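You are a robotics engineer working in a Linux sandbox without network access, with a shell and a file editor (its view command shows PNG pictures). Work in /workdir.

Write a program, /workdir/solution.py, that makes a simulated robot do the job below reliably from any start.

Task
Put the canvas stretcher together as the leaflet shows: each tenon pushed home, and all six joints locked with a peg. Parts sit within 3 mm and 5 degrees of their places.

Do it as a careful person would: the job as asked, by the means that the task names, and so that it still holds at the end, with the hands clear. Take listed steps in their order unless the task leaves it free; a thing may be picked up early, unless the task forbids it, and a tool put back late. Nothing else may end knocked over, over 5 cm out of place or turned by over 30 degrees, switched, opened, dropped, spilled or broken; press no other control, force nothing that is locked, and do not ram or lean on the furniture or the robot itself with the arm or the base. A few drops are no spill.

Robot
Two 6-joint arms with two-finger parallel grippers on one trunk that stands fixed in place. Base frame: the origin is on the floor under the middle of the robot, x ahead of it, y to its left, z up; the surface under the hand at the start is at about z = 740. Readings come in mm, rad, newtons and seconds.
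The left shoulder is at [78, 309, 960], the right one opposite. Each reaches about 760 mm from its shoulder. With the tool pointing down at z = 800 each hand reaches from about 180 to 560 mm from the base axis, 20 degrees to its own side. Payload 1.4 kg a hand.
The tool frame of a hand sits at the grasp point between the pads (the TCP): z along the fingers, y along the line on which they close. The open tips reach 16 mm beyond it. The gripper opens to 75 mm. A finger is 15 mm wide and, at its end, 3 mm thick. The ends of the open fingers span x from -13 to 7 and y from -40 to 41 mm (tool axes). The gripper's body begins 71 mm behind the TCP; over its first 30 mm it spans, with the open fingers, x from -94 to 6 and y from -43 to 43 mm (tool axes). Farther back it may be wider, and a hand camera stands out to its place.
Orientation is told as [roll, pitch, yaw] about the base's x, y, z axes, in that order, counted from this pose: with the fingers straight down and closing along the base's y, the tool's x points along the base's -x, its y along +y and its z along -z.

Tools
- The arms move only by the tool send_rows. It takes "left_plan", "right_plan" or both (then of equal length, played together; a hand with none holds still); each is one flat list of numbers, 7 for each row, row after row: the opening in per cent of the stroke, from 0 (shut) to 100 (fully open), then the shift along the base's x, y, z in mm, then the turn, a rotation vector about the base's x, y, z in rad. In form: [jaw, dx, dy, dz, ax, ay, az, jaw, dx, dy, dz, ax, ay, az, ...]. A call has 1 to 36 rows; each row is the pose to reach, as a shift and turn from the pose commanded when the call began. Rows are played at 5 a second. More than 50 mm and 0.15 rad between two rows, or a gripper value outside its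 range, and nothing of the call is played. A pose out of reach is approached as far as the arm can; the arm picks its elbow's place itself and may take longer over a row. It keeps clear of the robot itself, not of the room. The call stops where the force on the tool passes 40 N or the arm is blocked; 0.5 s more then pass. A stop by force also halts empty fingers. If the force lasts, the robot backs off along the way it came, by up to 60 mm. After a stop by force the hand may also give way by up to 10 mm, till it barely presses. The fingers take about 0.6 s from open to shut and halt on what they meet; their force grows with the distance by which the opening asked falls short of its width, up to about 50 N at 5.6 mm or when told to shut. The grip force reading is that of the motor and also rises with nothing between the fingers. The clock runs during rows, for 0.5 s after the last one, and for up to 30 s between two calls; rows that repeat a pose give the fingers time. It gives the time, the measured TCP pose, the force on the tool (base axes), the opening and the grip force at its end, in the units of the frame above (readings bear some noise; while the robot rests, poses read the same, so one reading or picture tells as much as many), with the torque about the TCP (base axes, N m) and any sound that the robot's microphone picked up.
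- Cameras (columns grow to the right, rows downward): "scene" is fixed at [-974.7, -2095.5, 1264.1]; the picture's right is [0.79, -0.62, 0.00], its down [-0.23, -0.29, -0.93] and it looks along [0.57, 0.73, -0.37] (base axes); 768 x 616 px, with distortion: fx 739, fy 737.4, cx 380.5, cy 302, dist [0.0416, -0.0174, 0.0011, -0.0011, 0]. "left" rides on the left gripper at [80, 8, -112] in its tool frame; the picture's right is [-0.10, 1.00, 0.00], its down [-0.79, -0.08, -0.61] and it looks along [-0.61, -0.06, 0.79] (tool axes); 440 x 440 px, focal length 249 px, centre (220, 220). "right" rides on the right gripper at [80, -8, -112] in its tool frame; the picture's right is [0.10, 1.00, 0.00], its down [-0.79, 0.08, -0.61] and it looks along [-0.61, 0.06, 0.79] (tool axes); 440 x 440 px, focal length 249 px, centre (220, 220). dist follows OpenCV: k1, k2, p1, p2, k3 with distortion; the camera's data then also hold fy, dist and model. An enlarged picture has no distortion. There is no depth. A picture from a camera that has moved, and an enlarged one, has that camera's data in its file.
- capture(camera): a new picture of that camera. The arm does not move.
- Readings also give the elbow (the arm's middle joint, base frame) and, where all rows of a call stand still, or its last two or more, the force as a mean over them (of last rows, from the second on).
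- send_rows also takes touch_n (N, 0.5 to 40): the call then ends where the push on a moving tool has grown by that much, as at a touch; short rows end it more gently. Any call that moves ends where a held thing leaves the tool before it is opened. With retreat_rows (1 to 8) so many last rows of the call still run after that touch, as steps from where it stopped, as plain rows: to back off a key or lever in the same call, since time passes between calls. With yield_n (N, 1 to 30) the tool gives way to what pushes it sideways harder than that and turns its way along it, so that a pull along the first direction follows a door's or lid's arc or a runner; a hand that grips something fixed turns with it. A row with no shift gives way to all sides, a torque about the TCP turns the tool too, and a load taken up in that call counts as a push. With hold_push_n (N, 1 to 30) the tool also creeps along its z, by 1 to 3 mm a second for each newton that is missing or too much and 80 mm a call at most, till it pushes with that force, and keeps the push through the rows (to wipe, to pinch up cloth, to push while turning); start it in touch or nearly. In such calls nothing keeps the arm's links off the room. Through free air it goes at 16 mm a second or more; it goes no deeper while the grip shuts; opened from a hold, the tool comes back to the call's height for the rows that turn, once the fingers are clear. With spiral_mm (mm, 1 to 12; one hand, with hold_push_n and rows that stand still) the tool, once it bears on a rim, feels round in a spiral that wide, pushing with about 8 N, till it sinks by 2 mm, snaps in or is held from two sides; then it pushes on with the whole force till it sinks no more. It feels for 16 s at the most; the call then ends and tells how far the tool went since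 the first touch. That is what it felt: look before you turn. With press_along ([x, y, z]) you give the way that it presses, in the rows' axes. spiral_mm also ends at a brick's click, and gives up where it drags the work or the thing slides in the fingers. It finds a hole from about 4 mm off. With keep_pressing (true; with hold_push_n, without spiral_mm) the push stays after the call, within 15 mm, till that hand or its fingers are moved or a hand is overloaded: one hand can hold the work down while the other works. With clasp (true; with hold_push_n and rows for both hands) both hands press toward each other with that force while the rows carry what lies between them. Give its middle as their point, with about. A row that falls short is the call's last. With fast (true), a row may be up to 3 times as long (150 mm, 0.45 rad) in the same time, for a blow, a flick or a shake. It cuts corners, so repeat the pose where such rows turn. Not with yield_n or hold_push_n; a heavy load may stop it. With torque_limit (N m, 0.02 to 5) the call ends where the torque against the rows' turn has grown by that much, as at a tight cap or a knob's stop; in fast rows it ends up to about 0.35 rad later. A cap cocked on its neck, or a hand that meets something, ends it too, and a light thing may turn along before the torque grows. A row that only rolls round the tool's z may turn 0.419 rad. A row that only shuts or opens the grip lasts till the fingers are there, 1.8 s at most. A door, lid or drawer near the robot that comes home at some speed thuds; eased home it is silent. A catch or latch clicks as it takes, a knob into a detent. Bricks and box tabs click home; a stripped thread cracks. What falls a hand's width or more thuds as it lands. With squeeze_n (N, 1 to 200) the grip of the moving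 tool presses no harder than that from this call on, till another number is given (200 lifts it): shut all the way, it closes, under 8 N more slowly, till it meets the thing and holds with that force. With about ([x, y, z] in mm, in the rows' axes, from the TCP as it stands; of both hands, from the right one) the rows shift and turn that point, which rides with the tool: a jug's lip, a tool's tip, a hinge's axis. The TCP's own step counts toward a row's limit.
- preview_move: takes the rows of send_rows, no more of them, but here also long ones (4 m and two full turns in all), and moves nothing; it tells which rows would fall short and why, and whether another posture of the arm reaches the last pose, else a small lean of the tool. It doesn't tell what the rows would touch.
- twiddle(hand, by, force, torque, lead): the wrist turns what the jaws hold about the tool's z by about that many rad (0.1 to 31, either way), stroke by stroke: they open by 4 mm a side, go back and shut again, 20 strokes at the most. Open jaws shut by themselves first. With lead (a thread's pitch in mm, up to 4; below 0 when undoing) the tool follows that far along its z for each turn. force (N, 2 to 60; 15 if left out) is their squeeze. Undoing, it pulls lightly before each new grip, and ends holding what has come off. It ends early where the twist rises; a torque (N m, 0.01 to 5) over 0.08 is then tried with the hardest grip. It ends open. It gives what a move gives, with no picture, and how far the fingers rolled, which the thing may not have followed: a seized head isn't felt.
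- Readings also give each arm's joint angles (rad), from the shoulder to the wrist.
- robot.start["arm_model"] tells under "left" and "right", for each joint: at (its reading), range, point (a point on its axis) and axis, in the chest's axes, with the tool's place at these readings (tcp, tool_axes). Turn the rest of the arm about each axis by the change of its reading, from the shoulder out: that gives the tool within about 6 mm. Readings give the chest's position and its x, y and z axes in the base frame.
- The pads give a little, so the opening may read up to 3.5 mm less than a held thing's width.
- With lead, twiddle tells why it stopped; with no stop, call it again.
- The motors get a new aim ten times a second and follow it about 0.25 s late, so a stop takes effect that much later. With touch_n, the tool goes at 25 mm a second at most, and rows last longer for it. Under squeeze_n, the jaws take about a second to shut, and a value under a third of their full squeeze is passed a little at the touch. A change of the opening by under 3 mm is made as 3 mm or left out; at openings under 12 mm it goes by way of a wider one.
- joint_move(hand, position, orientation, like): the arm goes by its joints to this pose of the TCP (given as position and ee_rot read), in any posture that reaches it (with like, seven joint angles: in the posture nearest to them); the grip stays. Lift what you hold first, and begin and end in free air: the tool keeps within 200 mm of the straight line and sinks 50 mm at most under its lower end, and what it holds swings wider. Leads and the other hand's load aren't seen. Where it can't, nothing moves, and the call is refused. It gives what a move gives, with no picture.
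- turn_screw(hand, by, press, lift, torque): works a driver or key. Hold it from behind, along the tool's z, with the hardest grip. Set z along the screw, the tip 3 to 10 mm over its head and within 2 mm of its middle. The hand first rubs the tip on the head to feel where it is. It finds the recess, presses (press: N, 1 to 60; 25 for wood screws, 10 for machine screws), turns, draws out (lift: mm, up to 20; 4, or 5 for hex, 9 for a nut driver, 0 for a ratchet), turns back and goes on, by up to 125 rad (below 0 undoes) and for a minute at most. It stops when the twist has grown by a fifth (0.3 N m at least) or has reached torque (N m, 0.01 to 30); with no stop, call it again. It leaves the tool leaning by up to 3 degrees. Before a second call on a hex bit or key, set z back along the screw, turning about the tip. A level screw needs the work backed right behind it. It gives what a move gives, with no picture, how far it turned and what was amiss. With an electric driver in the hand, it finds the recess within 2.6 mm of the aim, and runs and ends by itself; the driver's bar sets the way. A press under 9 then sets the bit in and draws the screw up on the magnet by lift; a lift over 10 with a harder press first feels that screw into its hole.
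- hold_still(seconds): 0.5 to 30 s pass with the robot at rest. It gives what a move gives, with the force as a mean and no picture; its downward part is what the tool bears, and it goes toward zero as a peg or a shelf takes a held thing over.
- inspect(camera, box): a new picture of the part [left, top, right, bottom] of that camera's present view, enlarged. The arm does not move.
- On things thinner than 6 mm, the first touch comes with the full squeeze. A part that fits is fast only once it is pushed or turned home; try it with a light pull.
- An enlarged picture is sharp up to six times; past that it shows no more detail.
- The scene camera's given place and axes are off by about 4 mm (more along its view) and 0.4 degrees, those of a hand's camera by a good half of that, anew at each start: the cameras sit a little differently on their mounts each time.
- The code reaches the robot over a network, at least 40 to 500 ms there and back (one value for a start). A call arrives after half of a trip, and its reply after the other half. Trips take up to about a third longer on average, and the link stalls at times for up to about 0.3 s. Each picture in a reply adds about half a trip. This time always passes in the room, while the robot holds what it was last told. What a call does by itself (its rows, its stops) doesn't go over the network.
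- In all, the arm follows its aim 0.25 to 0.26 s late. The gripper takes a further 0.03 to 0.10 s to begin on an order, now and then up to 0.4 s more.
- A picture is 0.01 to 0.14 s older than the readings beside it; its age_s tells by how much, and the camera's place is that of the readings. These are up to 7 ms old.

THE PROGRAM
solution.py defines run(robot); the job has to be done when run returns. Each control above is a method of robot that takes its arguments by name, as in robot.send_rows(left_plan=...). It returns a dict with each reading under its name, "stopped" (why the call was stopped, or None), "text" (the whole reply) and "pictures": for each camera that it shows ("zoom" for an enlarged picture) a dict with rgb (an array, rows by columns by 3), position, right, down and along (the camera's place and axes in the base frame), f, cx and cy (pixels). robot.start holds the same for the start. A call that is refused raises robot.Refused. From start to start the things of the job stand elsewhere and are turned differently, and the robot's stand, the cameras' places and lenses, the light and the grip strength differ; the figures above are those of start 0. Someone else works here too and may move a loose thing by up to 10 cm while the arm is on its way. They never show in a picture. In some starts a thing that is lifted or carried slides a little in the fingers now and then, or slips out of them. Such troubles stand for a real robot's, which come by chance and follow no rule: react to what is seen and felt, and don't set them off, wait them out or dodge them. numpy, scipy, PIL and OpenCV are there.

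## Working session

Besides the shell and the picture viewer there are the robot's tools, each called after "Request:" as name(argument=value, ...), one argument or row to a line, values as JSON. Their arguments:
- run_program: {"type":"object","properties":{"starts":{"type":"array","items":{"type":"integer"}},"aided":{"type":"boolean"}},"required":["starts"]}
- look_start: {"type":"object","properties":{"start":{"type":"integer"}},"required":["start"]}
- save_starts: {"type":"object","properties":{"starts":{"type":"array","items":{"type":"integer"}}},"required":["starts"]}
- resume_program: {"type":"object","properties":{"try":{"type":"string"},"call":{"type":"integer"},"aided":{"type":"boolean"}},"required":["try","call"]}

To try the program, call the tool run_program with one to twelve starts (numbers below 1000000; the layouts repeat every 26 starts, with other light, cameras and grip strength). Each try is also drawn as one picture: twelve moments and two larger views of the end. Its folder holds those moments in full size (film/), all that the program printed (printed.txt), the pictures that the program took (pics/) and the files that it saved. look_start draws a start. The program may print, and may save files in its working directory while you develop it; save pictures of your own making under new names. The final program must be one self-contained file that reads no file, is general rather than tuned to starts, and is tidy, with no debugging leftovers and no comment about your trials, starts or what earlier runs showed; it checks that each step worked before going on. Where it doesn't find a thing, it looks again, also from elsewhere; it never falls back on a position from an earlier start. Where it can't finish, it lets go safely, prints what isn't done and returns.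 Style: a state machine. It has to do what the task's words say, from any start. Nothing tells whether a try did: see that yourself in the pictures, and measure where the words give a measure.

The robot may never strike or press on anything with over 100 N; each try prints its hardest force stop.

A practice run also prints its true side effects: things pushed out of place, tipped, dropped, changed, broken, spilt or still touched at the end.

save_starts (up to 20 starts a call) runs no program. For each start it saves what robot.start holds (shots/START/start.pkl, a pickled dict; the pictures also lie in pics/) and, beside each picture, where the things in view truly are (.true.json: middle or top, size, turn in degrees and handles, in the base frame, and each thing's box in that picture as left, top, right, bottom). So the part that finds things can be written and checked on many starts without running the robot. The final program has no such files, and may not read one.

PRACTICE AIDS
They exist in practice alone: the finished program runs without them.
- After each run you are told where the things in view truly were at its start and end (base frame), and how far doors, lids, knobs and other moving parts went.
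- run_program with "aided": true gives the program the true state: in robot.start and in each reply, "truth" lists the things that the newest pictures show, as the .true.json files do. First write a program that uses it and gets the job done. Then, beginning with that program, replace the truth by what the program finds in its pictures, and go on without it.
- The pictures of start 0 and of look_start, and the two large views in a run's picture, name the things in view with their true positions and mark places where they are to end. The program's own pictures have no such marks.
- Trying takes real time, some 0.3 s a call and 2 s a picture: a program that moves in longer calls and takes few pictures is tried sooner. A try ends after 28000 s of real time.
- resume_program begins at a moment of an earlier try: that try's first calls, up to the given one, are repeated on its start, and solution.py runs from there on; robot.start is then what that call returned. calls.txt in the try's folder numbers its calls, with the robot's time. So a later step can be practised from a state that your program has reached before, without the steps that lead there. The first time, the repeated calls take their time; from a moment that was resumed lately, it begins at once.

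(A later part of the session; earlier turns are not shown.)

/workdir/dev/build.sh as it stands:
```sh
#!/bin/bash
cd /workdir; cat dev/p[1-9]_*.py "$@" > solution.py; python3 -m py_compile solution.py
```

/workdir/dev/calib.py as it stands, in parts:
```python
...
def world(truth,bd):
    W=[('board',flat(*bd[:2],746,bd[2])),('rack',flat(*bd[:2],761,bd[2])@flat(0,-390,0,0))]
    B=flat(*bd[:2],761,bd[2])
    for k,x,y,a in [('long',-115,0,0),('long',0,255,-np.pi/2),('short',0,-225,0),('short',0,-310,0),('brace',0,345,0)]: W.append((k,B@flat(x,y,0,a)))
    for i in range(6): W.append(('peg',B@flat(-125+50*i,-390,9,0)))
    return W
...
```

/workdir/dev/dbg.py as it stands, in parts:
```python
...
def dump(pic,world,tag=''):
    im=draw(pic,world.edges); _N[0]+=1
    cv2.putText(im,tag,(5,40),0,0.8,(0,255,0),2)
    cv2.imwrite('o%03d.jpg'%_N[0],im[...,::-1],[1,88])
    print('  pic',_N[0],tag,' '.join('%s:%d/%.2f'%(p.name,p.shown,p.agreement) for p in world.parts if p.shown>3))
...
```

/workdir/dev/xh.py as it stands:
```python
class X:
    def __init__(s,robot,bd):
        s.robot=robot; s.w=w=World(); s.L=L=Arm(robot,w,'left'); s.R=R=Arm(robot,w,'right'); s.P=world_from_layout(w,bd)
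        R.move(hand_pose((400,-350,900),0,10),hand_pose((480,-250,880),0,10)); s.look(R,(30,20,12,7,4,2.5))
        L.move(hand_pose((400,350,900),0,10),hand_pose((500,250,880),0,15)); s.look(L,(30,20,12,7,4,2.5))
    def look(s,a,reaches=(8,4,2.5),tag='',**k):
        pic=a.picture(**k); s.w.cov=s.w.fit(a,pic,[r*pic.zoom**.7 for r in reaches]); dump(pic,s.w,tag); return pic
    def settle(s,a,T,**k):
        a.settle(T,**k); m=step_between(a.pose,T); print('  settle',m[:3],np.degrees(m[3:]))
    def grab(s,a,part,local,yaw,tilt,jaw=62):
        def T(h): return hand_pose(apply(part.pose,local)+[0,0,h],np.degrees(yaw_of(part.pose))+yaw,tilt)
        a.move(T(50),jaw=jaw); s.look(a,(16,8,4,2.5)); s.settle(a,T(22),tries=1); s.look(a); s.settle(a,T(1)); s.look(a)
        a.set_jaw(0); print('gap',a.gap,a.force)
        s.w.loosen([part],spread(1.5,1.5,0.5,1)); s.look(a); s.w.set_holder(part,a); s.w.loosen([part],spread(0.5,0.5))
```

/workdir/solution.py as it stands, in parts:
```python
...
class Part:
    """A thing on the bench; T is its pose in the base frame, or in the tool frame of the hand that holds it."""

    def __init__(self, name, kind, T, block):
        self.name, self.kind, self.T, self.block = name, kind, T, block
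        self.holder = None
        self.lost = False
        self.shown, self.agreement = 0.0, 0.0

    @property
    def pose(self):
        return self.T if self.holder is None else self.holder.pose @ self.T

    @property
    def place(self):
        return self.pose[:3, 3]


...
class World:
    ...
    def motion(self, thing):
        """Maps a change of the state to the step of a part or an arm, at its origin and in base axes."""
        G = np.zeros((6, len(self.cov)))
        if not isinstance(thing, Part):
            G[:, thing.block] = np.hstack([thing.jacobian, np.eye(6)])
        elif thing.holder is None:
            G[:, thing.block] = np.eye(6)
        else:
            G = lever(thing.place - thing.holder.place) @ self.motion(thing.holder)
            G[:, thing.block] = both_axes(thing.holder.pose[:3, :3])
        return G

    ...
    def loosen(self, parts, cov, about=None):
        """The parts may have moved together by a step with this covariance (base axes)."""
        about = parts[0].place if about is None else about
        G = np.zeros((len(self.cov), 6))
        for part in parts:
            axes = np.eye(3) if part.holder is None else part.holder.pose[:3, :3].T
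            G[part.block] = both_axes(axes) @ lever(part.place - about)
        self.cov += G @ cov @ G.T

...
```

```bash
cd /workdir && mkdir -p dev/old && cp dev/p[1-9]_*.py dev/dbg.py dev/xh.py dev/old/ && cat > dev/p1_geom.py <<'EOF'
"""Puts a canvas stretcher together with two soft arms and their hand cameras.

Models of the board, the bars and the pegs are fitted to the edges in each picture; the same fit tells how far the arms
truly are from their readings. A state machine (Job) goes through the leaflet's steps. Lengths are in mm.
"""
from collections import namedtuple
from itertools import combinations, product

import cv2
import numpy as np
from scipy.spatial.transform import Rotation


class Setback(Exception):
    """A step did not work out."""


# ---------------------------------------------------------------- poses

UP = np.array([0.0, 0.0, 1.0])
TOOL_DOWN = np.diag([-1.0, 1.0, -1.0])


def turn(vector):
    return cv2.Rodrigues(np.asarray(vector, float))[0]


def pose(rotation, place=(0, 0, 0)):
    T = np.eye(4)
    T[:3, :3], T[:3, 3] = rotation, place
    return T


def flat(x=0.0, y=0.0, z=0.0, yaw=0.0):
    """A level pose; yaw is in degrees."""
    return pose(turn(UP * np.radians(yaw)), (x, y, z))


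def yaw_of(T):
    return np.degrees(np.arctan2(T[1, 0], T[0, 0]))


def inverse(T):
    return pose(T[:3, :3].T, -T[:3, :3].T @ T[:3, 3])


def apply(T, points):
    return np.asarray(points, float) @ T[:3, :3].T + T[:3, 3]


def nudged(T, step):
    """T shifted by step[:3] and turned about its own origin by step[3:], both in the outer axes."""
    return pose(turn(step[3:]) @ T[:3, :3], T[:3, 3] + step[:3])


def shifted(T, shift):
    return pose(T[:3, :3], T[:3, 3] + shift)


def step_between(a, b):
    return np.r_[b[:3, 3] - a[:3, 3], Rotation.from_matrix(b[:3, :3] @ a[:3, :3].T).as_rotvec()]


def distance(a, b, arm=100.0):
    """How far two poses are apart, a turn counting as the way of a point at that arm."""
    step = step_between(a, b)
    return np.linalg.norm(step[:3]) + arm * np.linalg.norm(step[3:])


def line(a, b, pace=30.0):
    """Poses from a to b, at most pace apart."""
    step = step_between(a, b)
    n = int(max(1, np.ceil(np.linalg.norm(step[:3]) / pace), np.ceil(np.linalg.norm(step[3:]) / 0.1)))
    return [nudged(a, step * (i + 1) / n) for i in range(n)]


def hand_pose(place, yaw, tilt, lean=0.0):
    """Yaw turns the hand about the vertical, tilt points it away from its camera, lean to its left (degrees)."""
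    return pose(Rotation.from_euler("ZXY", [yaw, lean, -tilt], degrees=True).as_matrix() @ TOOL_DOWN, place)


def lever(offset):
    """Maps a small step of a body at one point to its step at a point lying offset farther on."""
    M = np.eye(6)
    M[:3, 3:] = np.cross(offset, np.eye(3))
    return M


def both_axes(R):
    return np.kron(np.eye(2), R)


class Chain:
    """Kinematics of an arm: a turn about the vertical, three joints that pitch, a wrist that swings and rolls."""

    AXES = np.eye(3)[[2, 1, 1, 1, 0, 2]]
    LINKS = np.array([(20, 0, 0), (0, 0, 264), (-60, 0, 245), (0, 0, 73.6), (0, 0, 0), (44, 0, 166.6)])
    LOW = np.array([-2.5, -1.53, 0.65, -1.53, -1.53, -2.05])        # the elbow keeps well away from straight
    HIGH = np.array([2.5, 2.05, 3.05, 1.53, 1.53, 2.05])

    def __init__(self, start, side):
        points = np.array(start["arm_model"][side]["point"])
        self.base = np.r_[points[0, :2], points[1, 2]] + start["chest position"]

    def forward(self, q):
        """The tool's pose and the Jacobian."""
        R, place, points, axes = np.eye(3), self.base, [], []
        for axis, angle, link in zip(self.AXES, q, self.LINKS):
            points.append(place)
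            axes.append(R @ axis)
            R = R @ turn(axis * angle)
            place = place + R @ link
        return pose(R, place), np.vstack([np.cross(axes, place - np.array(points)).T, np.transpose(axes)])

    def solve(self, T):
        """The joint angles for a tool pose; out of reach, the arm comes out stretched."""
        wrist = apply(T, -self.LINKS[5]) - self.base
        heading = np.arctan2(wrist[1], wrist[0])
        pitch, swing, roll = Rotation.from_matrix(turn(-UP * heading) @ T[:3, :3]).as_euler("YXZ")
        pitch %= 2 * np.pi
        shoulder, upper, fore, hand = np.linalg.norm(self.LINKS[:4], axis=1)
        out, up = np.hypot(*wrist[:2]) - shoulder - hand * np.sin(pitch), wrist[2] - hand * np.cos(pitch)
        bend = np.arccos(np.clip((out ** 2 + up ** 2 - upper ** 2 - fore ** 2) / (2 * upper * fore), -1, 1))
        lift = np.arctan2(out, up) - np.arctan2(fore * np.sin(bend), upper + fore * np.cos(bend))
        elbow = bend - np.arctan2(self.LINKS[2, 0], self.LINKS[2, 2])
        return np.array([heading, lift, elbow, pitch - lift - elbow, swing, roll])

    def room(self, q):
        return min((q - self.LOW).min(), (self.HIGH - q).min())

    def bent(self, T, change):
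        """What becomes of a tool pose when the joint angles change."""
        q = self.solve(T)
        return self.forward(q + change)[0] @ inverse(self.forward(q)[0]) @ T


EOF
cat > dev/p2_vision.py <<'EOF'
# ---------------------------------------------------------------- the kit

BOARD_TOP = 752.0
BOARD_HALF = np.array([160.0, 430.0])
BAR_Z = BOARD_TOP + 9
BAR_TOP = BOARD_TOP + 18
MORTISES = (-130.0, 0.0, 130.0)     # along a long bar's x; they open toward its y
HOME = 100.0                        # from a long bar's middle line to the middle of a member that is pushed home
TENON = 32.0
SHANK = 17.0

BENCH, GREY, RACK, WOOD, PEG = range(5)         # what a ray can meet
WARM, BRIGHT, PLAIN, RED, HOLE = range(5)       # how an edge shows

Block = namedtuple("Block", "stuff middle half")


def ring(radius, z, n):
    angle = 2 * np.pi * np.arange(n) / n
    return np.c_[radius * np.cos(angle), radius * np.sin(angle), np.full(n, float(z))]


class Shape:
    """The blocks and holes of a thing, with points along their edges. A bar lies along its x."""

    def __init__(self, height, blocks, holes=(), spacing=2.0):
        self.height = height                    # of its origin, where it rests
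        self.blocks = [Block(stuff, np.array(middle, float), np.array(half, float)) for stuff, middle, half in blocks]
        self.holes = np.array(holes, float).reshape(-1, 3)
        self.width = 2 * self.blocks[0].half[1]
        points, runs = [], []
        for (_, middle, half), a in product(self.blocks, range(3)):
            n = max(2, round(2 * half[a] / spacing))
            for signs in product((-1.0, 1.0), repeat=2):
                points.append(middle + np.insert(np.tile(signs, (n, 1)), a, (2 * np.arange(n) + 1) / n - 1, 1) * half)
                runs.append(np.tile(np.eye(3)[a] * 2 * half[a] / n, (n, 1)))
        straight = sum(map(len, points))
        for middle in self.holes:
            points.append(middle + ring(4.05, 0, 20))
            runs.append(np.cross(UP * np.pi / 10, ring(4.05, 0, 20)))
        self.points, self.runs = np.vstack(points), np.vstack(runs)
        self.on_hole = np.arange(len(self.points)) >= straight

    def outline(self, picture, T):
        """Edge points, the stretch of edge that each stands for, and which lie on holes."""
        return self.points, self.runs, self.on_hole

    def holds(self, points, margin):
        return np.any([(np.abs(points - middle) < half + margin).all(-1) for _, middle, half in self.blocks], axis=0)


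class PegShape(Shape):
    """A round head on a round shank; the origin lies under the head."""

    HULLS = (np.vstack([ring(7.9, 0.5, 32), ring(7.9, 12.3, 32), ring(6.8, 14.1, 32)]),
             np.vstack([ring(3.8, 0, 24), ring(3.8, 2.2 - SHANK, 24), ring(2.1, -SHANK, 24)]))

    def outline(self, picture, T):
        points, runs = [], []
        for hull in self.HULLS:
            corners = hull[cv2.convexHull(picture.project(apply(T, hull)).astype(np.float32), returnPoints=False).ravel()]
            for a, b in zip(corners, np.roll(corners, -1, 0)):
                n = max(1, int(np.linalg.norm(b - a) / 1.2))
                points += [a + (b - a) * (i + 0.5) / n for i in range(n)]
                runs += [(b - a) / n] * n
        return np.array(points), np.array(runs), np.zeros(len(points), bool)


def member_shape(half_width, half_tenon):
    tenons = [(WOOD, (x, 0, 0), (15.6, half_tenon, 4)) for x in (-95.6, 95.6)]
    return Shape(BAR_Z, [(WOOD, (0, 0, 0), (80, half_width, 9))] + tenons, [(-98, 0, 4), (98, 0, 4)])


SHAPES = {
    "board": Shape(BOARD_TOP, [(GREY, (0, 0, -6), (*BOARD_HALF, 6)), (RACK, (0, -390, 9), (149, 18, 9))],
                   [(x, -390, 18) for x in range(-125, 126, 50)], spacing=3.5),
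    "long bar": Shape(BAR_Z, [(WOOD, (0, 0, 0), (150.1, 20.1, 9))], [(x, 2, 9) for x in MORTISES]),
    "short bar": member_shape(20, 14),
    "brace": member_shape(14.1, 10),
    "peg": PegShape(BAR_TOP, [(PEG, (0, 0, 7), (7.9, 7.9, 7)), (PEG, (0, 0, 0.5 - SHANK / 2), (3.8, 3.8, SHANK / 2 - 0.5))]),
}

# ---------------------------------------------------------------- pictures

MOUNTS = {"left": pose(turn(np.radians([-28.47, -31.33, 91.76])), (79.5, 7.9, -112.0)),
          "right": pose(turn(np.radians([-30.6, -27.7, 81.1])), (79.6, -7.8, -111.7))}
FINGER = np.array([(5.5, 1, 16), (-7, -0.5, 12), (-60, 0, -40), (0, 9, -7), (3, 26, -48), (6, 25, -70),
                   (-60, 20, -70)], float)
HAND_BODY = np.array(list(product((-94, 6), (-50, 50), (-240, -68))), float)
HAND_CAMERA = np.array(list(product((0, 108), (-32, 32), (-150, -92))), float)


def hand_hulls(gap):
    """Convex pieces of a hand in its tool frame: two fingers, the body, the camera."""
    return [(FINGER + [0, gap / 2, 0]) * [1, sign, 1] for sign in (-1, 1)] + [HAND_BODY, HAND_CAMERA]


class Picture:
    def __init__(self, data, plain_f, hidden):
        """The hand's own body and the convex pieces in hidden (camera frame) are masked."""
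        self.rgb, self.f = data["rgb"], data["f"]
        self.centre = np.array([data["cx"], data["cy"]]) - 0.5
        self.zoom = self.f / plain_f
        self.size = np.array(self.rgb.shape[1::-1])
        soft = cv2.GaussianBlur(self.rgb.astype(np.float32), (0, 0), 0.7)
        logs = np.log(soft + 14)
        # warmth, redness, brightness, and warmth as a plain difference
        self.channels = np.dstack([logs[..., 0] - logs[..., 2], logs[..., 0] - logs[..., 1],
                                   np.log(soft @ np.float32([0.3, 0.5, 0.2]) + 30), (soft[..., 0] - soft[..., 2]) / 255])
        mask = np.ones(self.rgb.shape[:2], np.uint8)
        mask[max(0, int(self.centre[1] + 0.31 * self.f)):] = 0
        for hull in hidden:
            if hull[:, 2].max() > 10:
                pixels = self.project(np.c_[hull[:, :2], hull[:, 2].clip(10)]).clip(-2e4, 2e4)
                cv2.fillConvexPoly(mask, cv2.convexHull(pixels.astype(np.int32)), 0)
        self.free = cv2.distanceTransform(mask, cv2.DIST_L2, 3) > 2 + 2.5 * self.zoom

    def project(self, points):
        return points[..., :2] / np.maximum(points[..., 2:], 1e-3) * self.f + self.centre

    def rays(self, pixels):
        return np.c_[(pixels - self.centre) / self.f, np.ones(len(pixels))]

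    def shows(self, pixels, margin=3):
        inside = ((pixels > margin) & (pixels < self.size - 1 - margin)).all(-1)
        index = np.where(inside[..., None], pixels, 0).round().astype(int)
        return inside & self.free[index[..., 1], index[..., 0]]

    def sample(self, pixels):
        return cv2.remap(self.channels, pixels.clip(-10, 1e4).astype(np.float32), None, cv2.INTER_LINEAR,
                         borderMode=cv2.BORDER_REPLICATE)


def cast(items, rays):
    """For each ray: depth, index and stuff of the first item (shape, pose) it meets, and whether on a top face."""
    depth, who = np.full(len(rays), 1e5), np.full(len(rays), -1)
    stuff, top = np.full(len(rays), BENCH), np.zeros(len(rays), bool)
    for index, (shape, T) in enumerate(items):
        d, o = rays @ T[:3, :3], inverse(T)[:3, 3]
        d = np.where(np.abs(d) < 1e-9, 1e-9, d).T
        for block in shape.blocks:
            t1, t2 = (block.middle - block.half - o)[:, None] / d, (block.middle + block.half - o)[:, None] / d
            near, far = np.minimum(t1, t2), np.maximum(t1, t2)
            if block.stuff == PEG:
                a = d[0] ** 2 + d[1] ** 2
                b = o[:2] @ d[:2] / a
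                root = np.sqrt(np.maximum(b * b - (o[:2] @ o[:2] - block.half[0] ** 2) / a, 0))
                near[:2], far[:2] = -b - root, -b + root
            enter = near.max(0)
            hit = (enter < far.min(0)) & (enter > 0) & (enter < depth)
            depth[hit], who[hit], top[hit], stuff[hit] = enter[hit], index, (near[2] == enter)[hit], block.stuff
    return depth, who, np.where((stuff == GREY) & ~top, BENCH, stuff), top     # the board's sides are wooden


class Edges:
    """The edge points of the used items (shape, pose in the camera) that a picture should show, and where it does."""

    def __init__(self, picture, items, reach, used):
        columns = []
        for index, (shape, T) in enumerate(items):
            points, runs, on_hole = shape.outline(picture, T)
            seen = apply(T, points)
            keep = (seen[:, 2] > 20) & picture.shows(picture.project(seen)) & used[index]
            columns.append([a[keep] for a in (np.full(len(seen), index), points, seen, runs @ T[:3, :3].T, on_hole,
                                              on_hole | (runs[:, 0] == 0))])
        owner, points, seen, runs, on_hole, across = (np.concatenate(column) for column in zip(*columns))
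        pixels = picture.project(seen)
        along = picture.project(seen + runs / 2) - picture.project(seen - runs / 2)
        length = np.linalg.norm(along, axis=1) + 1e-9
        normal = along[:, ::-1] * [-1, 1] / length[:, None]
        aside = normal * np.maximum(1.2, 0.7 * picture.f / seen[:, 2:])
        depth = cast(items, picture.rays(pixels))[0]
        _, who1, stuff1, top1 = cast(items, picture.rays(pixels + aside))
        _, who2, stuff2, top2 = cast(items, picture.rays(pixels - aside))
        on_peg = np.array([isinstance(shape, PegShape) for shape, _ in items])[owner]
        grey1, grey2 = np.isin(stuff1, (GREY, RACK)), np.isin(stuff2, (GREY, RACK))
        peg1, peg2, wood1, wood2 = stuff1 == PEG, stuff2 == PEG, stuff1 == WOOD, stuff2 == WOOD
        sort, flip, weight = np.full(len(owner), -1), np.zeros(len(owner), bool), np.minimum(1, length / 5)
        for case, name, flipped, share in (
                (grey1 != grey2, WARM, grey1, np.where((wood1 & ~top1) | (wood2 & ~top2), 0.15, 1)),
                (wood1 & wood2 & (top1 != top2) & (np.where(top1, who1, who2) == owner) & (points[:, 2] > 8),
                 BRIGHT, top2, 1),
                (grey1 & grey2 & ((stuff1 != stuff2) | (top1 != top2)) & (points[:, 2] > 1), PLAIN, False, 0.3),
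                ((peg1 != peg2) & ~grey1 & ~grey2, RED, peg2, 1),
                (on_hole & (who1 == who2) & top1 & top2, HOLE, False, 1.5)):
            sort, flip = np.where(case, name, sort), np.where(case, flipped, flip)
            weight = np.where(case, weight * share, weight)
        keep = ((sort >= 0) & (depth > seen[:, 2] - np.where(on_peg, 3, 0.5)) & ((who1 == owner) | (who2 == owner))
                & (on_peg | ~(peg1 | peg2)) & (on_hole == (sort == HOLE)))
        self.owner, self.points, self.sort, self.weight, self.across, self.pixels, self.normal = (
            a[keep] for a in (owner, points, sort, weight, across, pixels, np.where(flip[:, None], -normal, normal)))
        self.found, self.miss = np.zeros(keep.sum(), bool), np.zeros(keep.sum())
        if keep.any():
            self.match(picture, reach)

    def match(self, picture, reach):
        """Moves each point along its normal onto the nearest strong edge of its sort."""
        step = max(0.5, reach / 24)
        span = max(1 if step > 0.9 else 2, round(picture.zoom ** 0.5 / step))
        count = int(np.ceil(reach / step)) + 2 * span
        offsets = np.arange(-count, count + 1) * step
        trace = self.pixels[:, None] + offsets[:, None] * self.normal[:, None]
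        side = self.normal[:, None, ::-1] * [1, -1]
        values = (picture.sample(trace) + picture.sample(trace + side) + picture.sample(trace - side)) / 3
        near, far = values[:, 3 * span:-span] - values[:, span:-3 * span], values[:, 4 * span:] - values[:, :-4 * span]
        sort = self.sort[:, None]
        score = np.select(
            [sort == WARM, sort == PLAIN, sort == RED],
            [(far[..., 0] / 0.25).clip(0, 1) * (near[..., 0] + 3 * near[..., 3]) / 2, 1.5 * np.abs(near[..., 2]),
             (far[..., 1] / 0.1).clip(0, 1) * (2 * near[..., 1] - near[..., 2])], near[..., 2])
        score = score.clip(0) * picture.shows(trace[:, 2 * span:-2 * span], 1)
        offsets, before, here, after = offsets[2 * span + 1:-2 * span - 1], score[:, :-2], score[:, 1:-1], score[:, 2:]
        peak = (here >= before) & (here > after) & (here > 0.06)
        best = np.arange(len(here)), (np.sqrt(here) * peak * np.exp(-0.5 * (offsets / reach) ** 2)).argmax(1)
        bend = np.minimum(before[best] - 2 * here[best] + after[best], -1e-9)
        self.found = peak[best]
        self.miss = (offsets[best[1]] + step * 0.5 * (before[best] - after[best]) / bend) * self.found
        self.pixels = self.pixels + self.miss[:, None] * self.normal


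class TopView:
    """A picture laid onto a level plane over the bench, to search it for footprints."""

    CELL = 3.0
    XS, YS = np.arange(240, 860, CELL), np.arange(-640, 700, CELL)

    def __init__(self, picture, camera, height, items):
        grid = np.stack(np.broadcast_arrays(self.XS[:, None], self.YS[None], height), -1)
        pixels = picture.project(apply(inverse(camera), grid))
        self.shown, self.warmth = picture.shows(pixels), picture.sample(pixels)[..., 0]
        self.on_board = np.zeros_like(self.shown)
        self.on_board[self.shown] = cast(items, picture.rays(pixels[self.shown]))[2] == GREY

    def grey(self):
        """1 where the grey of the board shows, -1 where wood does, else 0."""
        low, high = np.percentile(self.warmth[self.shown], (8, 85))
        return np.where(self.warmth < (low + high) / 2, 1.0, -1.0) * self.shown

    def wood(self):
        """1 where wood shows on the board that no known part accounts for, -1 where the board is bare, else 0."""
        if not self.on_board.any():
            return np.zeros(self.shown.shape)
        return np.where(self.warmth > np.percentile(self.warmth[self.on_board], 30) + 0.25, 1.0, -1.0) * self.on_board

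    def best_places(self, evidence, footprint, yaws, count):
        """Where a footprint (rectangles given by their corners) covers most evidence and has least round it."""
        half = int(np.linalg.norm(footprint[..., :2], axis=-1).max() / self.CELL) + 9
        found = []
        for yaw in yaws:
            inside = np.zeros((2 * half + 1, 2 * half + 1), np.uint8)
            for corners in apply(flat(yaw=yaw), footprint):
                cv2.fillConvexPoly(inside, (corners[:, 1::-1] / self.CELL + half).round().astype(np.int32), 1)
            gap = cv2.distanceTransform(1 - inside, cv2.DIST_L2, 3) * self.CELL
            score = cv2.filter2D(evidence.astype(np.float32), -1, np.float32(inside - 1.0 * ((gap > 6) & (gap < 22))),
                                 borderType=cv2.BORDER_CONSTANT) / inside.sum()
            for _ in range(2):
                i, j = np.unravel_index(score.argmax(), score.shape)
                found.append((score[i, j], flat(self.XS[i], self.YS[j], 0, yaw)))
                cv2.circle(score, (int(j), int(i)), 15, -1, -1)
        places = []
        for score, T in sorted(found, key=lambda item: -item[0]):
            if score > 0.15 and all(distance(T, other) > 40 for other in places):
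                places.append(T)
        return places[:count]


EOF
cat > dev/p3_world.py <<'EOF'
# ---------------------------------------------------------------- what is believed about the parts and the arms

class Part:
    """A thing on the bench; T is its pose in the base frame, or in the tool frame of the hand that holds it."""

    def __init__(self, kind, block):
        self.kind, self.shape, self.block = kind, SHAPES[kind], block
        self.T, self.holder, self.lost = np.eye(4), None, True

    @property
    def pose(self):
        return self.T if self.holder is None else self.holder.pose @ self.T

    @property
    def place(self):
        return self.pose[:3, 3]

    def hole(self, index):
        return apply(self.pose, self.shape.holes[index])


def spread(shift, angle, height=0.0, lean=0.0):
    """Variances of a step: mm sideways, degrees about the vertical, mm in height, degrees about the level axes."""
    return np.diag(np.r_[shift, shift, height, np.radians([lean, lean, angle])] ** 2)


class World:
    """One Kalman filter over the parts' poses and the arms' errors, fed by the edges in pictures."""

    def __init__(self):
        self.parts, self.arms = [], []
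        self.cov = np.zeros((0, 0))
        self.edges = self.good = None           # of the last picture, and which of them are where they should be

    def new_block(self, cov):
        n = len(self.cov)
        self.cov = np.pad(self.cov, (0, len(cov)))
        self.cov[n:, n:] = cov
        return slice(n, n + len(cov))

    def add(self, kind):
        self.parts.append(Part(kind, self.new_block(np.zeros((6, 6)))))
        return self.parts[-1]

    def motion(self, thing):
        """Maps a change of the state to the step of a part or an arm, at its origin and in base axes."""
        G = np.zeros((6, len(self.cov)))
        if not isinstance(thing, Part):
            G[:, thing.block] = np.hstack([thing.jacobian, np.eye(6)])
        elif thing.holder is None:
            G[:, thing.block] = np.eye(6)
        else:
            G = lever(thing.place - thing.holder.place) @ self.motion(thing.holder)
            G[:, thing.block] = both_axes(thing.holder.pose[:3, :3])
        return G

    def remap(self, block, rows):
        F = np.eye(len(self.cov))
        F[block] = rows
        self.cov = F @ self.cov @ F.T

    def loosen(self, parts, cov, about=None):
        """The parts may have moved together by a step with this covariance (base axes)."""
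        about = parts[0].place if about is None else about
        G = np.zeros((len(self.cov), 6))
        for part in parts:
            axes = np.eye(3) if part.holder is None else part.holder.pose[:3, :3].T
            G[part.block] = both_axes(axes) @ lever(part.place - about)
        self.cov = self.cov + G @ cov @ G.T

    def set_holder(self, part, arm):
        T, G = part.pose, self.motion(part)
        if arm is not None:
            G = both_axes(arm.pose[:3, :3].T) @ (G - lever(part.place - arm.place) @ self.motion(arm))
            T = inverse(arm.pose) @ T
        self.remap(part.block, G)
        part.T, part.holder = T, arm

    def lay_flat(self, part):
        self.set_holder(part, None)
        part.T = flat(*part.place[:2], part.shape.height, yaw_of(part.T))
        self.remap(part.block, np.diag([1.0, 1, 0, 0, 0, 1]) @ self.motion(part))

    def put(self, parts, T, cov):
        """Starts afresh with parts that lie together, the first of them at T."""
        change = T @ inverse(parts[0].pose)
        for part in parts:
            part.T, part.holder, part.lost = change @ part.pose, None, False
            self.remap(part.block, 0)
            self.lay_flat(part)
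        self.loosen(parts, cov)

    def pin(self, peg, part, hole):
        """The peg stands in a hole of the part, and is as well known as that."""
        peg.T, peg.holder, peg.lost = flat(*part.hole(hole)), None, False
        self.remap(peg.block, lever(peg.place - part.place) @ self.motion(part))

    def against(self, a, b):
        """Maps a change of the state to the step of a against b, at the origin of a."""
        return self.motion(a) - lever(a.place - b.place) @ self.motion(b)

    def snapshot(self):
        return [(part.T, part.holder, part.lost) for part in self.parts], [arm.error for arm in self.arms], self.cov

    def restore(self, snapshot, change=None):
        parts, errors, self.cov = snapshot
        change = np.zeros(len(self.cov)) if change is None else change
        for part, (T, holder, lost) in zip(self.parts, parts):
            part.T, part.holder, part.lost = nudged(T, change[part.block]), holder, lost
        for arm, error in zip(self.arms, errors):
            arm.set_error(error + change[arm.block])

    def items(self, arm):
        """The parts in the camera's frame; lost ones are put out of its sight."""
        into_camera = inverse(arm.camera)
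        return [(part.shape, flat(z=-1e4) if part.lost else into_camera @ part.pose) for part in self.parts]

    def equations(self, arm, picture, edges):
        """For each part in view: which edges are its own, how far they miss, how that depends on its step, depth."""
        camera = arm.camera
        for index in np.unique(edges.owner):
            part, own = self.parts[index], edges.owner == index
            points, normal = apply(part.pose, edges.points[own]), edges.normal[own]
            seen = apply(inverse(camera), points)
            miss = ((edges.pixels[own] - picture.project(seen)) * normal).sum(1)
            pull = np.c_[normal, -(normal * seen[:, :2]).sum(1) / seen[:, 2]] * picture.f / seen[:, 2:] @ camera[:3, :3].T
            yield part, own, miss, np.c_[pull, np.cross(points - part.place, pull)], seen[:, 2]

    def fit(self, arm, picture, ignored=()):
        """Fits the state to a picture, from as far off as the edges may be down to the finest."""
        used = [part not in ignored for part in self.parts]
        prior, n, finest = self.snapshot(), len(self.cov), 2.5 * picture.zoom ** 0.7
        reach, change, cov = 3 * finest, np.zeros(n), self.cov
        for part, _, _, J, _ in self.equations(arm, picture, Edges(picture, self.items(arm), finest, used)):
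            G = J @ self.against(part, arm)
            reach = max(reach, min(3 * np.sqrt(np.percentile((G @ self.cov * G).sum(1), 80)), 36 * picture.zoom ** 0.5))
        for reach in np.geomspace(reach, finest, int(np.log(reach / finest) / 0.55) + 2):
            edges = Edges(picture, self.items(arm), reach, used)
            trust = edges.weight * edges.found * (edges.sort != PLAIN if reach > 8 else 1)
            for _ in range(3):
                H, b = np.zeros((n, n)), np.zeros(n)
                for part, own, miss, J, depth in self.equations(arm, picture, edges):
                    noise = np.maximum(0.3 * reach, 0.6 * picture.f / depth).clip(1.0)
                    weight = trust[own] / noise ** 2 / (1 + (miss / (0.7 * noise)) ** 2)
                    G = self.against(part, arm)
                    H += G.T @ (J.T @ (J * weight[:, None])) @ G
                    b += G.T @ (J.T @ (weight * miss))
                cov = np.linalg.solve(np.eye(n) + self.cov @ H, self.cov)
                change = cov @ (b + H @ change)
                self.restore(prior, change)
        self.cov = (cov + cov.T) / 2
        tolerance = 0.9 + 0.7 * picture.zoom
        self.edges = Edges(picture, self.items(arm), 2 * tolerance, [True] * len(self.parts))
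        self.good = self.edges.found & (np.abs(self.edges.miss) < tolerance)

    def sight(self, parts, chosen=True):
        """How much of the parts' edges the last picture should show, and which share of that it does."""
        weight = self.edges.weight * np.isin(self.edges.owner, [self.parts.index(part) for part in parts]) * chosen
        return weight.sum(), weight[self.good].sum() / max(weight.sum(), 1e-6)

    def contradicted(self, parts):
        """Whether the last picture shows that the parts are not where they are believed."""
        (shown, share), (ends, share_of_ends) = self.sight(parts), self.sight(parts, self.edges.across)
        return (shown > 12 and share < 0.55) or (ends > 10 and share_of_ends < 0.4)

    def confirmed(self, parts):
        (shown, share), (ends, share_of_ends) = self.sight(parts), self.sight(parts, self.edges.across)
        return shown > 25 and share > 0.8 and ends > 5 and share_of_ends > 0.7

    def find(self, arm, picture, parts, yaws):
        """Searches a picture for lost parts that lie together, and takes the place whose edges show best."""
        first, before, best = parts[0], self.snapshot(), None
        view = TopView(picture, arm.camera, first.shape.height, self.items(arm))
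        square = np.array([(-1, -1, 0), (1, -1, 0), (1, 1, 0), (-1, 1, 0)])
        footprint = np.array([apply(inverse(first.pose) @ part.pose, middle + half * square)
                              for part in parts for _, middle, half in part.shape.blocks])
        is_board = first.kind == "board"
        for T in view.best_places(view.grey() if is_board else view.wood(), footprint, yaws, 4):
            self.put(parts, T, spread(25, 4) if is_board else spread(8, 3))
            self.fit(arm, picture)
            shown, share = self.sight(parts)
            merit = shown * (share - 0.6)
            if (shown > 40 and share > 0.6 if is_board else self.confirmed(parts)) and (best is None or merit > best[0]):
                best = merit, self.snapshot(), self.edges, self.good
            self.restore(before)
        if best is not None:
            self.restore(best[1])
            self.edges, self.good = best[2:]
        return best is not None


EOF
cat > dev/p4_arm.py <<'EOF'
# ---------------------------------------------------------------- arms

FULL_GAP = 75.0
SAFE_Z = BAR_TOP + 68                                       # a hand this high clears all parts, also with a peg in it
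PLAY = spread(1.3, 0.3, 1.3, 0.3)                           # of the tool's pose, beyond what joint offsets account for
SWING = np.array([1, -1, 1, -1, 1, 1]) * 0.022              # overcomes the joints' friction
STIFFNESS = np.array([80, 80, 80, 10, 10, 10]) * 1000.0     # N mm a rad


class Arm:
    def __init__(self, robot, world, side):
        self.robot, self.world, self.side = robot, world, side
        self.chain, self.mount = Chain(robot.start, side), MOUNTS[side]
        self.error, self.jaw = np.zeros(12), FULL_GAP
        self.take_readings(robot.start)
        self.aim, self.sag = self.read, np.zeros(6)         # the pose last commanded; what a load takes off it
        offsets = np.linalg.inv(np.eye(6) / np.radians(2.2) ** 2 + self.jacobian[:3].T @ self.jacobian[:3] / 8.0 ** 2)
        self.block = world.new_block(np.block([[offsets, np.zeros((6, 6))], [np.zeros((6, 6)), PLAY]]))
        world.arms.append(self)

    @property
    def place(self):
        return self.pose[:3, 3]

    @property
    def camera(self):
        return self.pose @ self.mount

    @property
    def held(self):
        return [part for part in self.world.parts if part.holder is self]

    @property
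    def other(self):
        return next(arm for arm in self.world.arms if arm is not self)

    def take_readings(self, reply):
        angles = Rotation.from_euler("xyz", reply[self.side + "_ee_rot"]).as_matrix()
        self.read = pose(angles @ TOOL_DOWN, reply[self.side + "_position"])
        self.q = self.chain.solve(self.read)
        self.gap, self.force = reply[self.side + "_finger_gap"], np.array(reply[self.side + "_ft_force"])
        self.set_error(self.error)

    def set_error(self, error):
        """The true tool pose is the one read, bent by the joint offsets and moved by the play."""
        bent, self.jacobian = self.chain.forward(self.q + error[:6])
        self.error, self.pose = error, nudged(bent, error[6:])

    def update(self, reply, ordered):
        """Takes new readings; the farther the arm has gone, the less is known of its play."""
        before = self.read
        self.take_readings(reply)
        kept = np.exp(-(distance(before, self.read, 150) + (8 if ordered else 0)) / 300)
        play = slice(self.block.start + 6, self.block.stop)
        self.world.remap(play, kept * np.eye(len(self.world.cov))[play])
        self.world.cov[play, play] += (1 - kept ** 2) * PLAY
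        self.set_error(np.r_[self.error[:6], kept * self.error[6:]])

    def reading_for(self, T):
        """The pose that will be read when the tool truly is at T."""
        return self.chain.bent(nudged(T, -self.error[6:]), -self.error[:6])

    def reaches(self, poses):
        """Whether the arm can go through these poses, one after the other, with some room to spare."""
        last = None
        for T in poses:
            q = self.chain.solve(T) - self.error[:6]
            if self.chain.room(q) < 0.08 or (last is not None and np.abs(q - last).max() > 1.5):
                return False
            last = q
        return True

    def give(self, force, point):
        """How far the soft joints give when the tool exerts this force at a point."""
        return self.jacobian.T @ np.r_[force, np.cross(point - self.place, force)] / STIFFNESS

    def shivering(self, poses, sizes):
        return [self.chain.bent(T, SWING * size * (-1) ** i) for i, (T, size) in enumerate(zip(poses, sizes))]

    def move(self, *goals, jaw=None, pace=30.0, shake=False):
        """Goes in straight lines through true poses; a shake that dies down leaves the joints right on their aim."""
        self.jaw = self.jaw if jaw is None else jaw
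        poses = [self.aim]
        for T in goals:
            poses += line(poses[-1], nudged(self.reading_for(T), self.sag), pace)
        play({self: poses[1:] + self.shivering(poses[-1:] * 14, np.linspace(1, 0, 14) if shake else [0])})
        if shake and self.held:
            self.sag = step_between(self.read, self.aim)
        elif shake:
            self.aim = self.read

    def settle(self, T, tolerance=1.3, tries=3, **options):
        """Moves until the readings say that the tool is at T."""
        for _ in range(tries):
            self.move(T, shake=True, **options)
            miss = step_between(self.pose, T)
            if np.linalg.norm(miss[:3] * [1, 1, 0.6]) + 60 * np.linalg.norm(miss[3:]) < tolerance:
                break

    def travel(self, T, **options):
        """Goes up, across with all joints moving evenly, and down to T."""
        start, end = (shifted(P, UP * max(0, SAFE_Z - P[2, 3])) for P in (self.pose, T))
        a, b = self.chain.solve(start), self.chain.solve(end)
        shares = np.linspace(0, 1, int(max(np.abs(b - a).max() / 0.075, distance(start, end, 0) / 25)) + 2)
        across = [self.chain.forward(a + (b - a) * share)[0] for share in shares[1:-1]]
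        lowest = min(start[2, 3], end[2, 3])
        self.move(start, *(shifted(P, UP * max(0, lowest - P[2, 3])) for P in across), end, T, **{"pace": 40, **options})

    def set_jaw(self, jaw):
        self.jaw = jaw
        play({self: [self.aim] * 4})

    def picture(self, centre=None, zoom=1.0):
        """A picture of the whole view, or enlarged round a point."""
        plain = self.robot.start["pictures"][self.side]
        if centre is None:
            data = self.robot.capture(camera=self.side)["pictures"][self.side]
        else:
            size, (x, y, z) = len(plain["rgb"]), apply(inverse(self.camera), centre)
            half = int(size / 2 / zoom)
            u, v = (int(np.clip(size / 2 + plain["f"] * c / max(z, 1), half, size - half)) for c in (x, y))
            data = self.robot.inspect(camera=self.side, box=[u - half, v - half, u + half, v + half])["pictures"]["zoom"]
        hidden = [apply(inverse(self.mount), hull) for hull in hand_hulls(self.gap)[:2]]
        hidden += [apply(inverse(self.camera) @ self.other.pose, hull) for hull in hand_hulls(self.other.gap)]
        return Picture(data, plain["f"], hidden)


def play(plans):
    """Plays lists of commanded poses, of one arm or of both together."""
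    first, total = next(iter(plans)), max(map(len, plans.values()))
    for start in range(0, total, 36):
        count = min(36, total - start)
        pieces = {arm: (poses[start:] + poses[-1:] * count)[:count] for arm, poses in plans.items()}
        reply = first.robot.send_rows(**{
            arm.side + "_plan": [float(v) for T in poses for v in (100 * arm.jaw / FULL_GAP, *step_between(arm.aim, T))]
            for arm, poses in pieces.items()})
        for arm in first.world.arms:
            arm.update(reply, arm in plans)
        for arm, poses in pieces.items():
            arm.aim = arm.read if reply["stopped"] else poses[-1]
        if reply["stopped"]:
            raise Setback(reply["stopped"])


EOF
cat > dev/x2.py <<'EOF'
import pickle
def run(robot):
    w=World(); L=Arm(robot,w,'left'); R=Arm(robot,w,'right'); log=[]
    def shot(a):
        r=robot.capture(camera=a.side); log.append((a.side,r))
    for a,s in ((L,1),(R,-1)):
        a.travel(hand_pose((430,330*s+40,920),0,0)); shot(a)
    for a,s in ((R,-1),(L,1)):
        a.travel(hand_pose((450,160*s+40,915),-10*s,5)); shot(a)
        a.travel(hand_pose((440,20*s+40,900),-25*s,12)); shot(a)
        a.travel(hand_pose((330,380*s,900),0,10))
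    pickle.dump((robot.start,log),open('log.pkl','wb'))
EOF
dev/build.sh dev/x2.py
```

```text
(no output)
```

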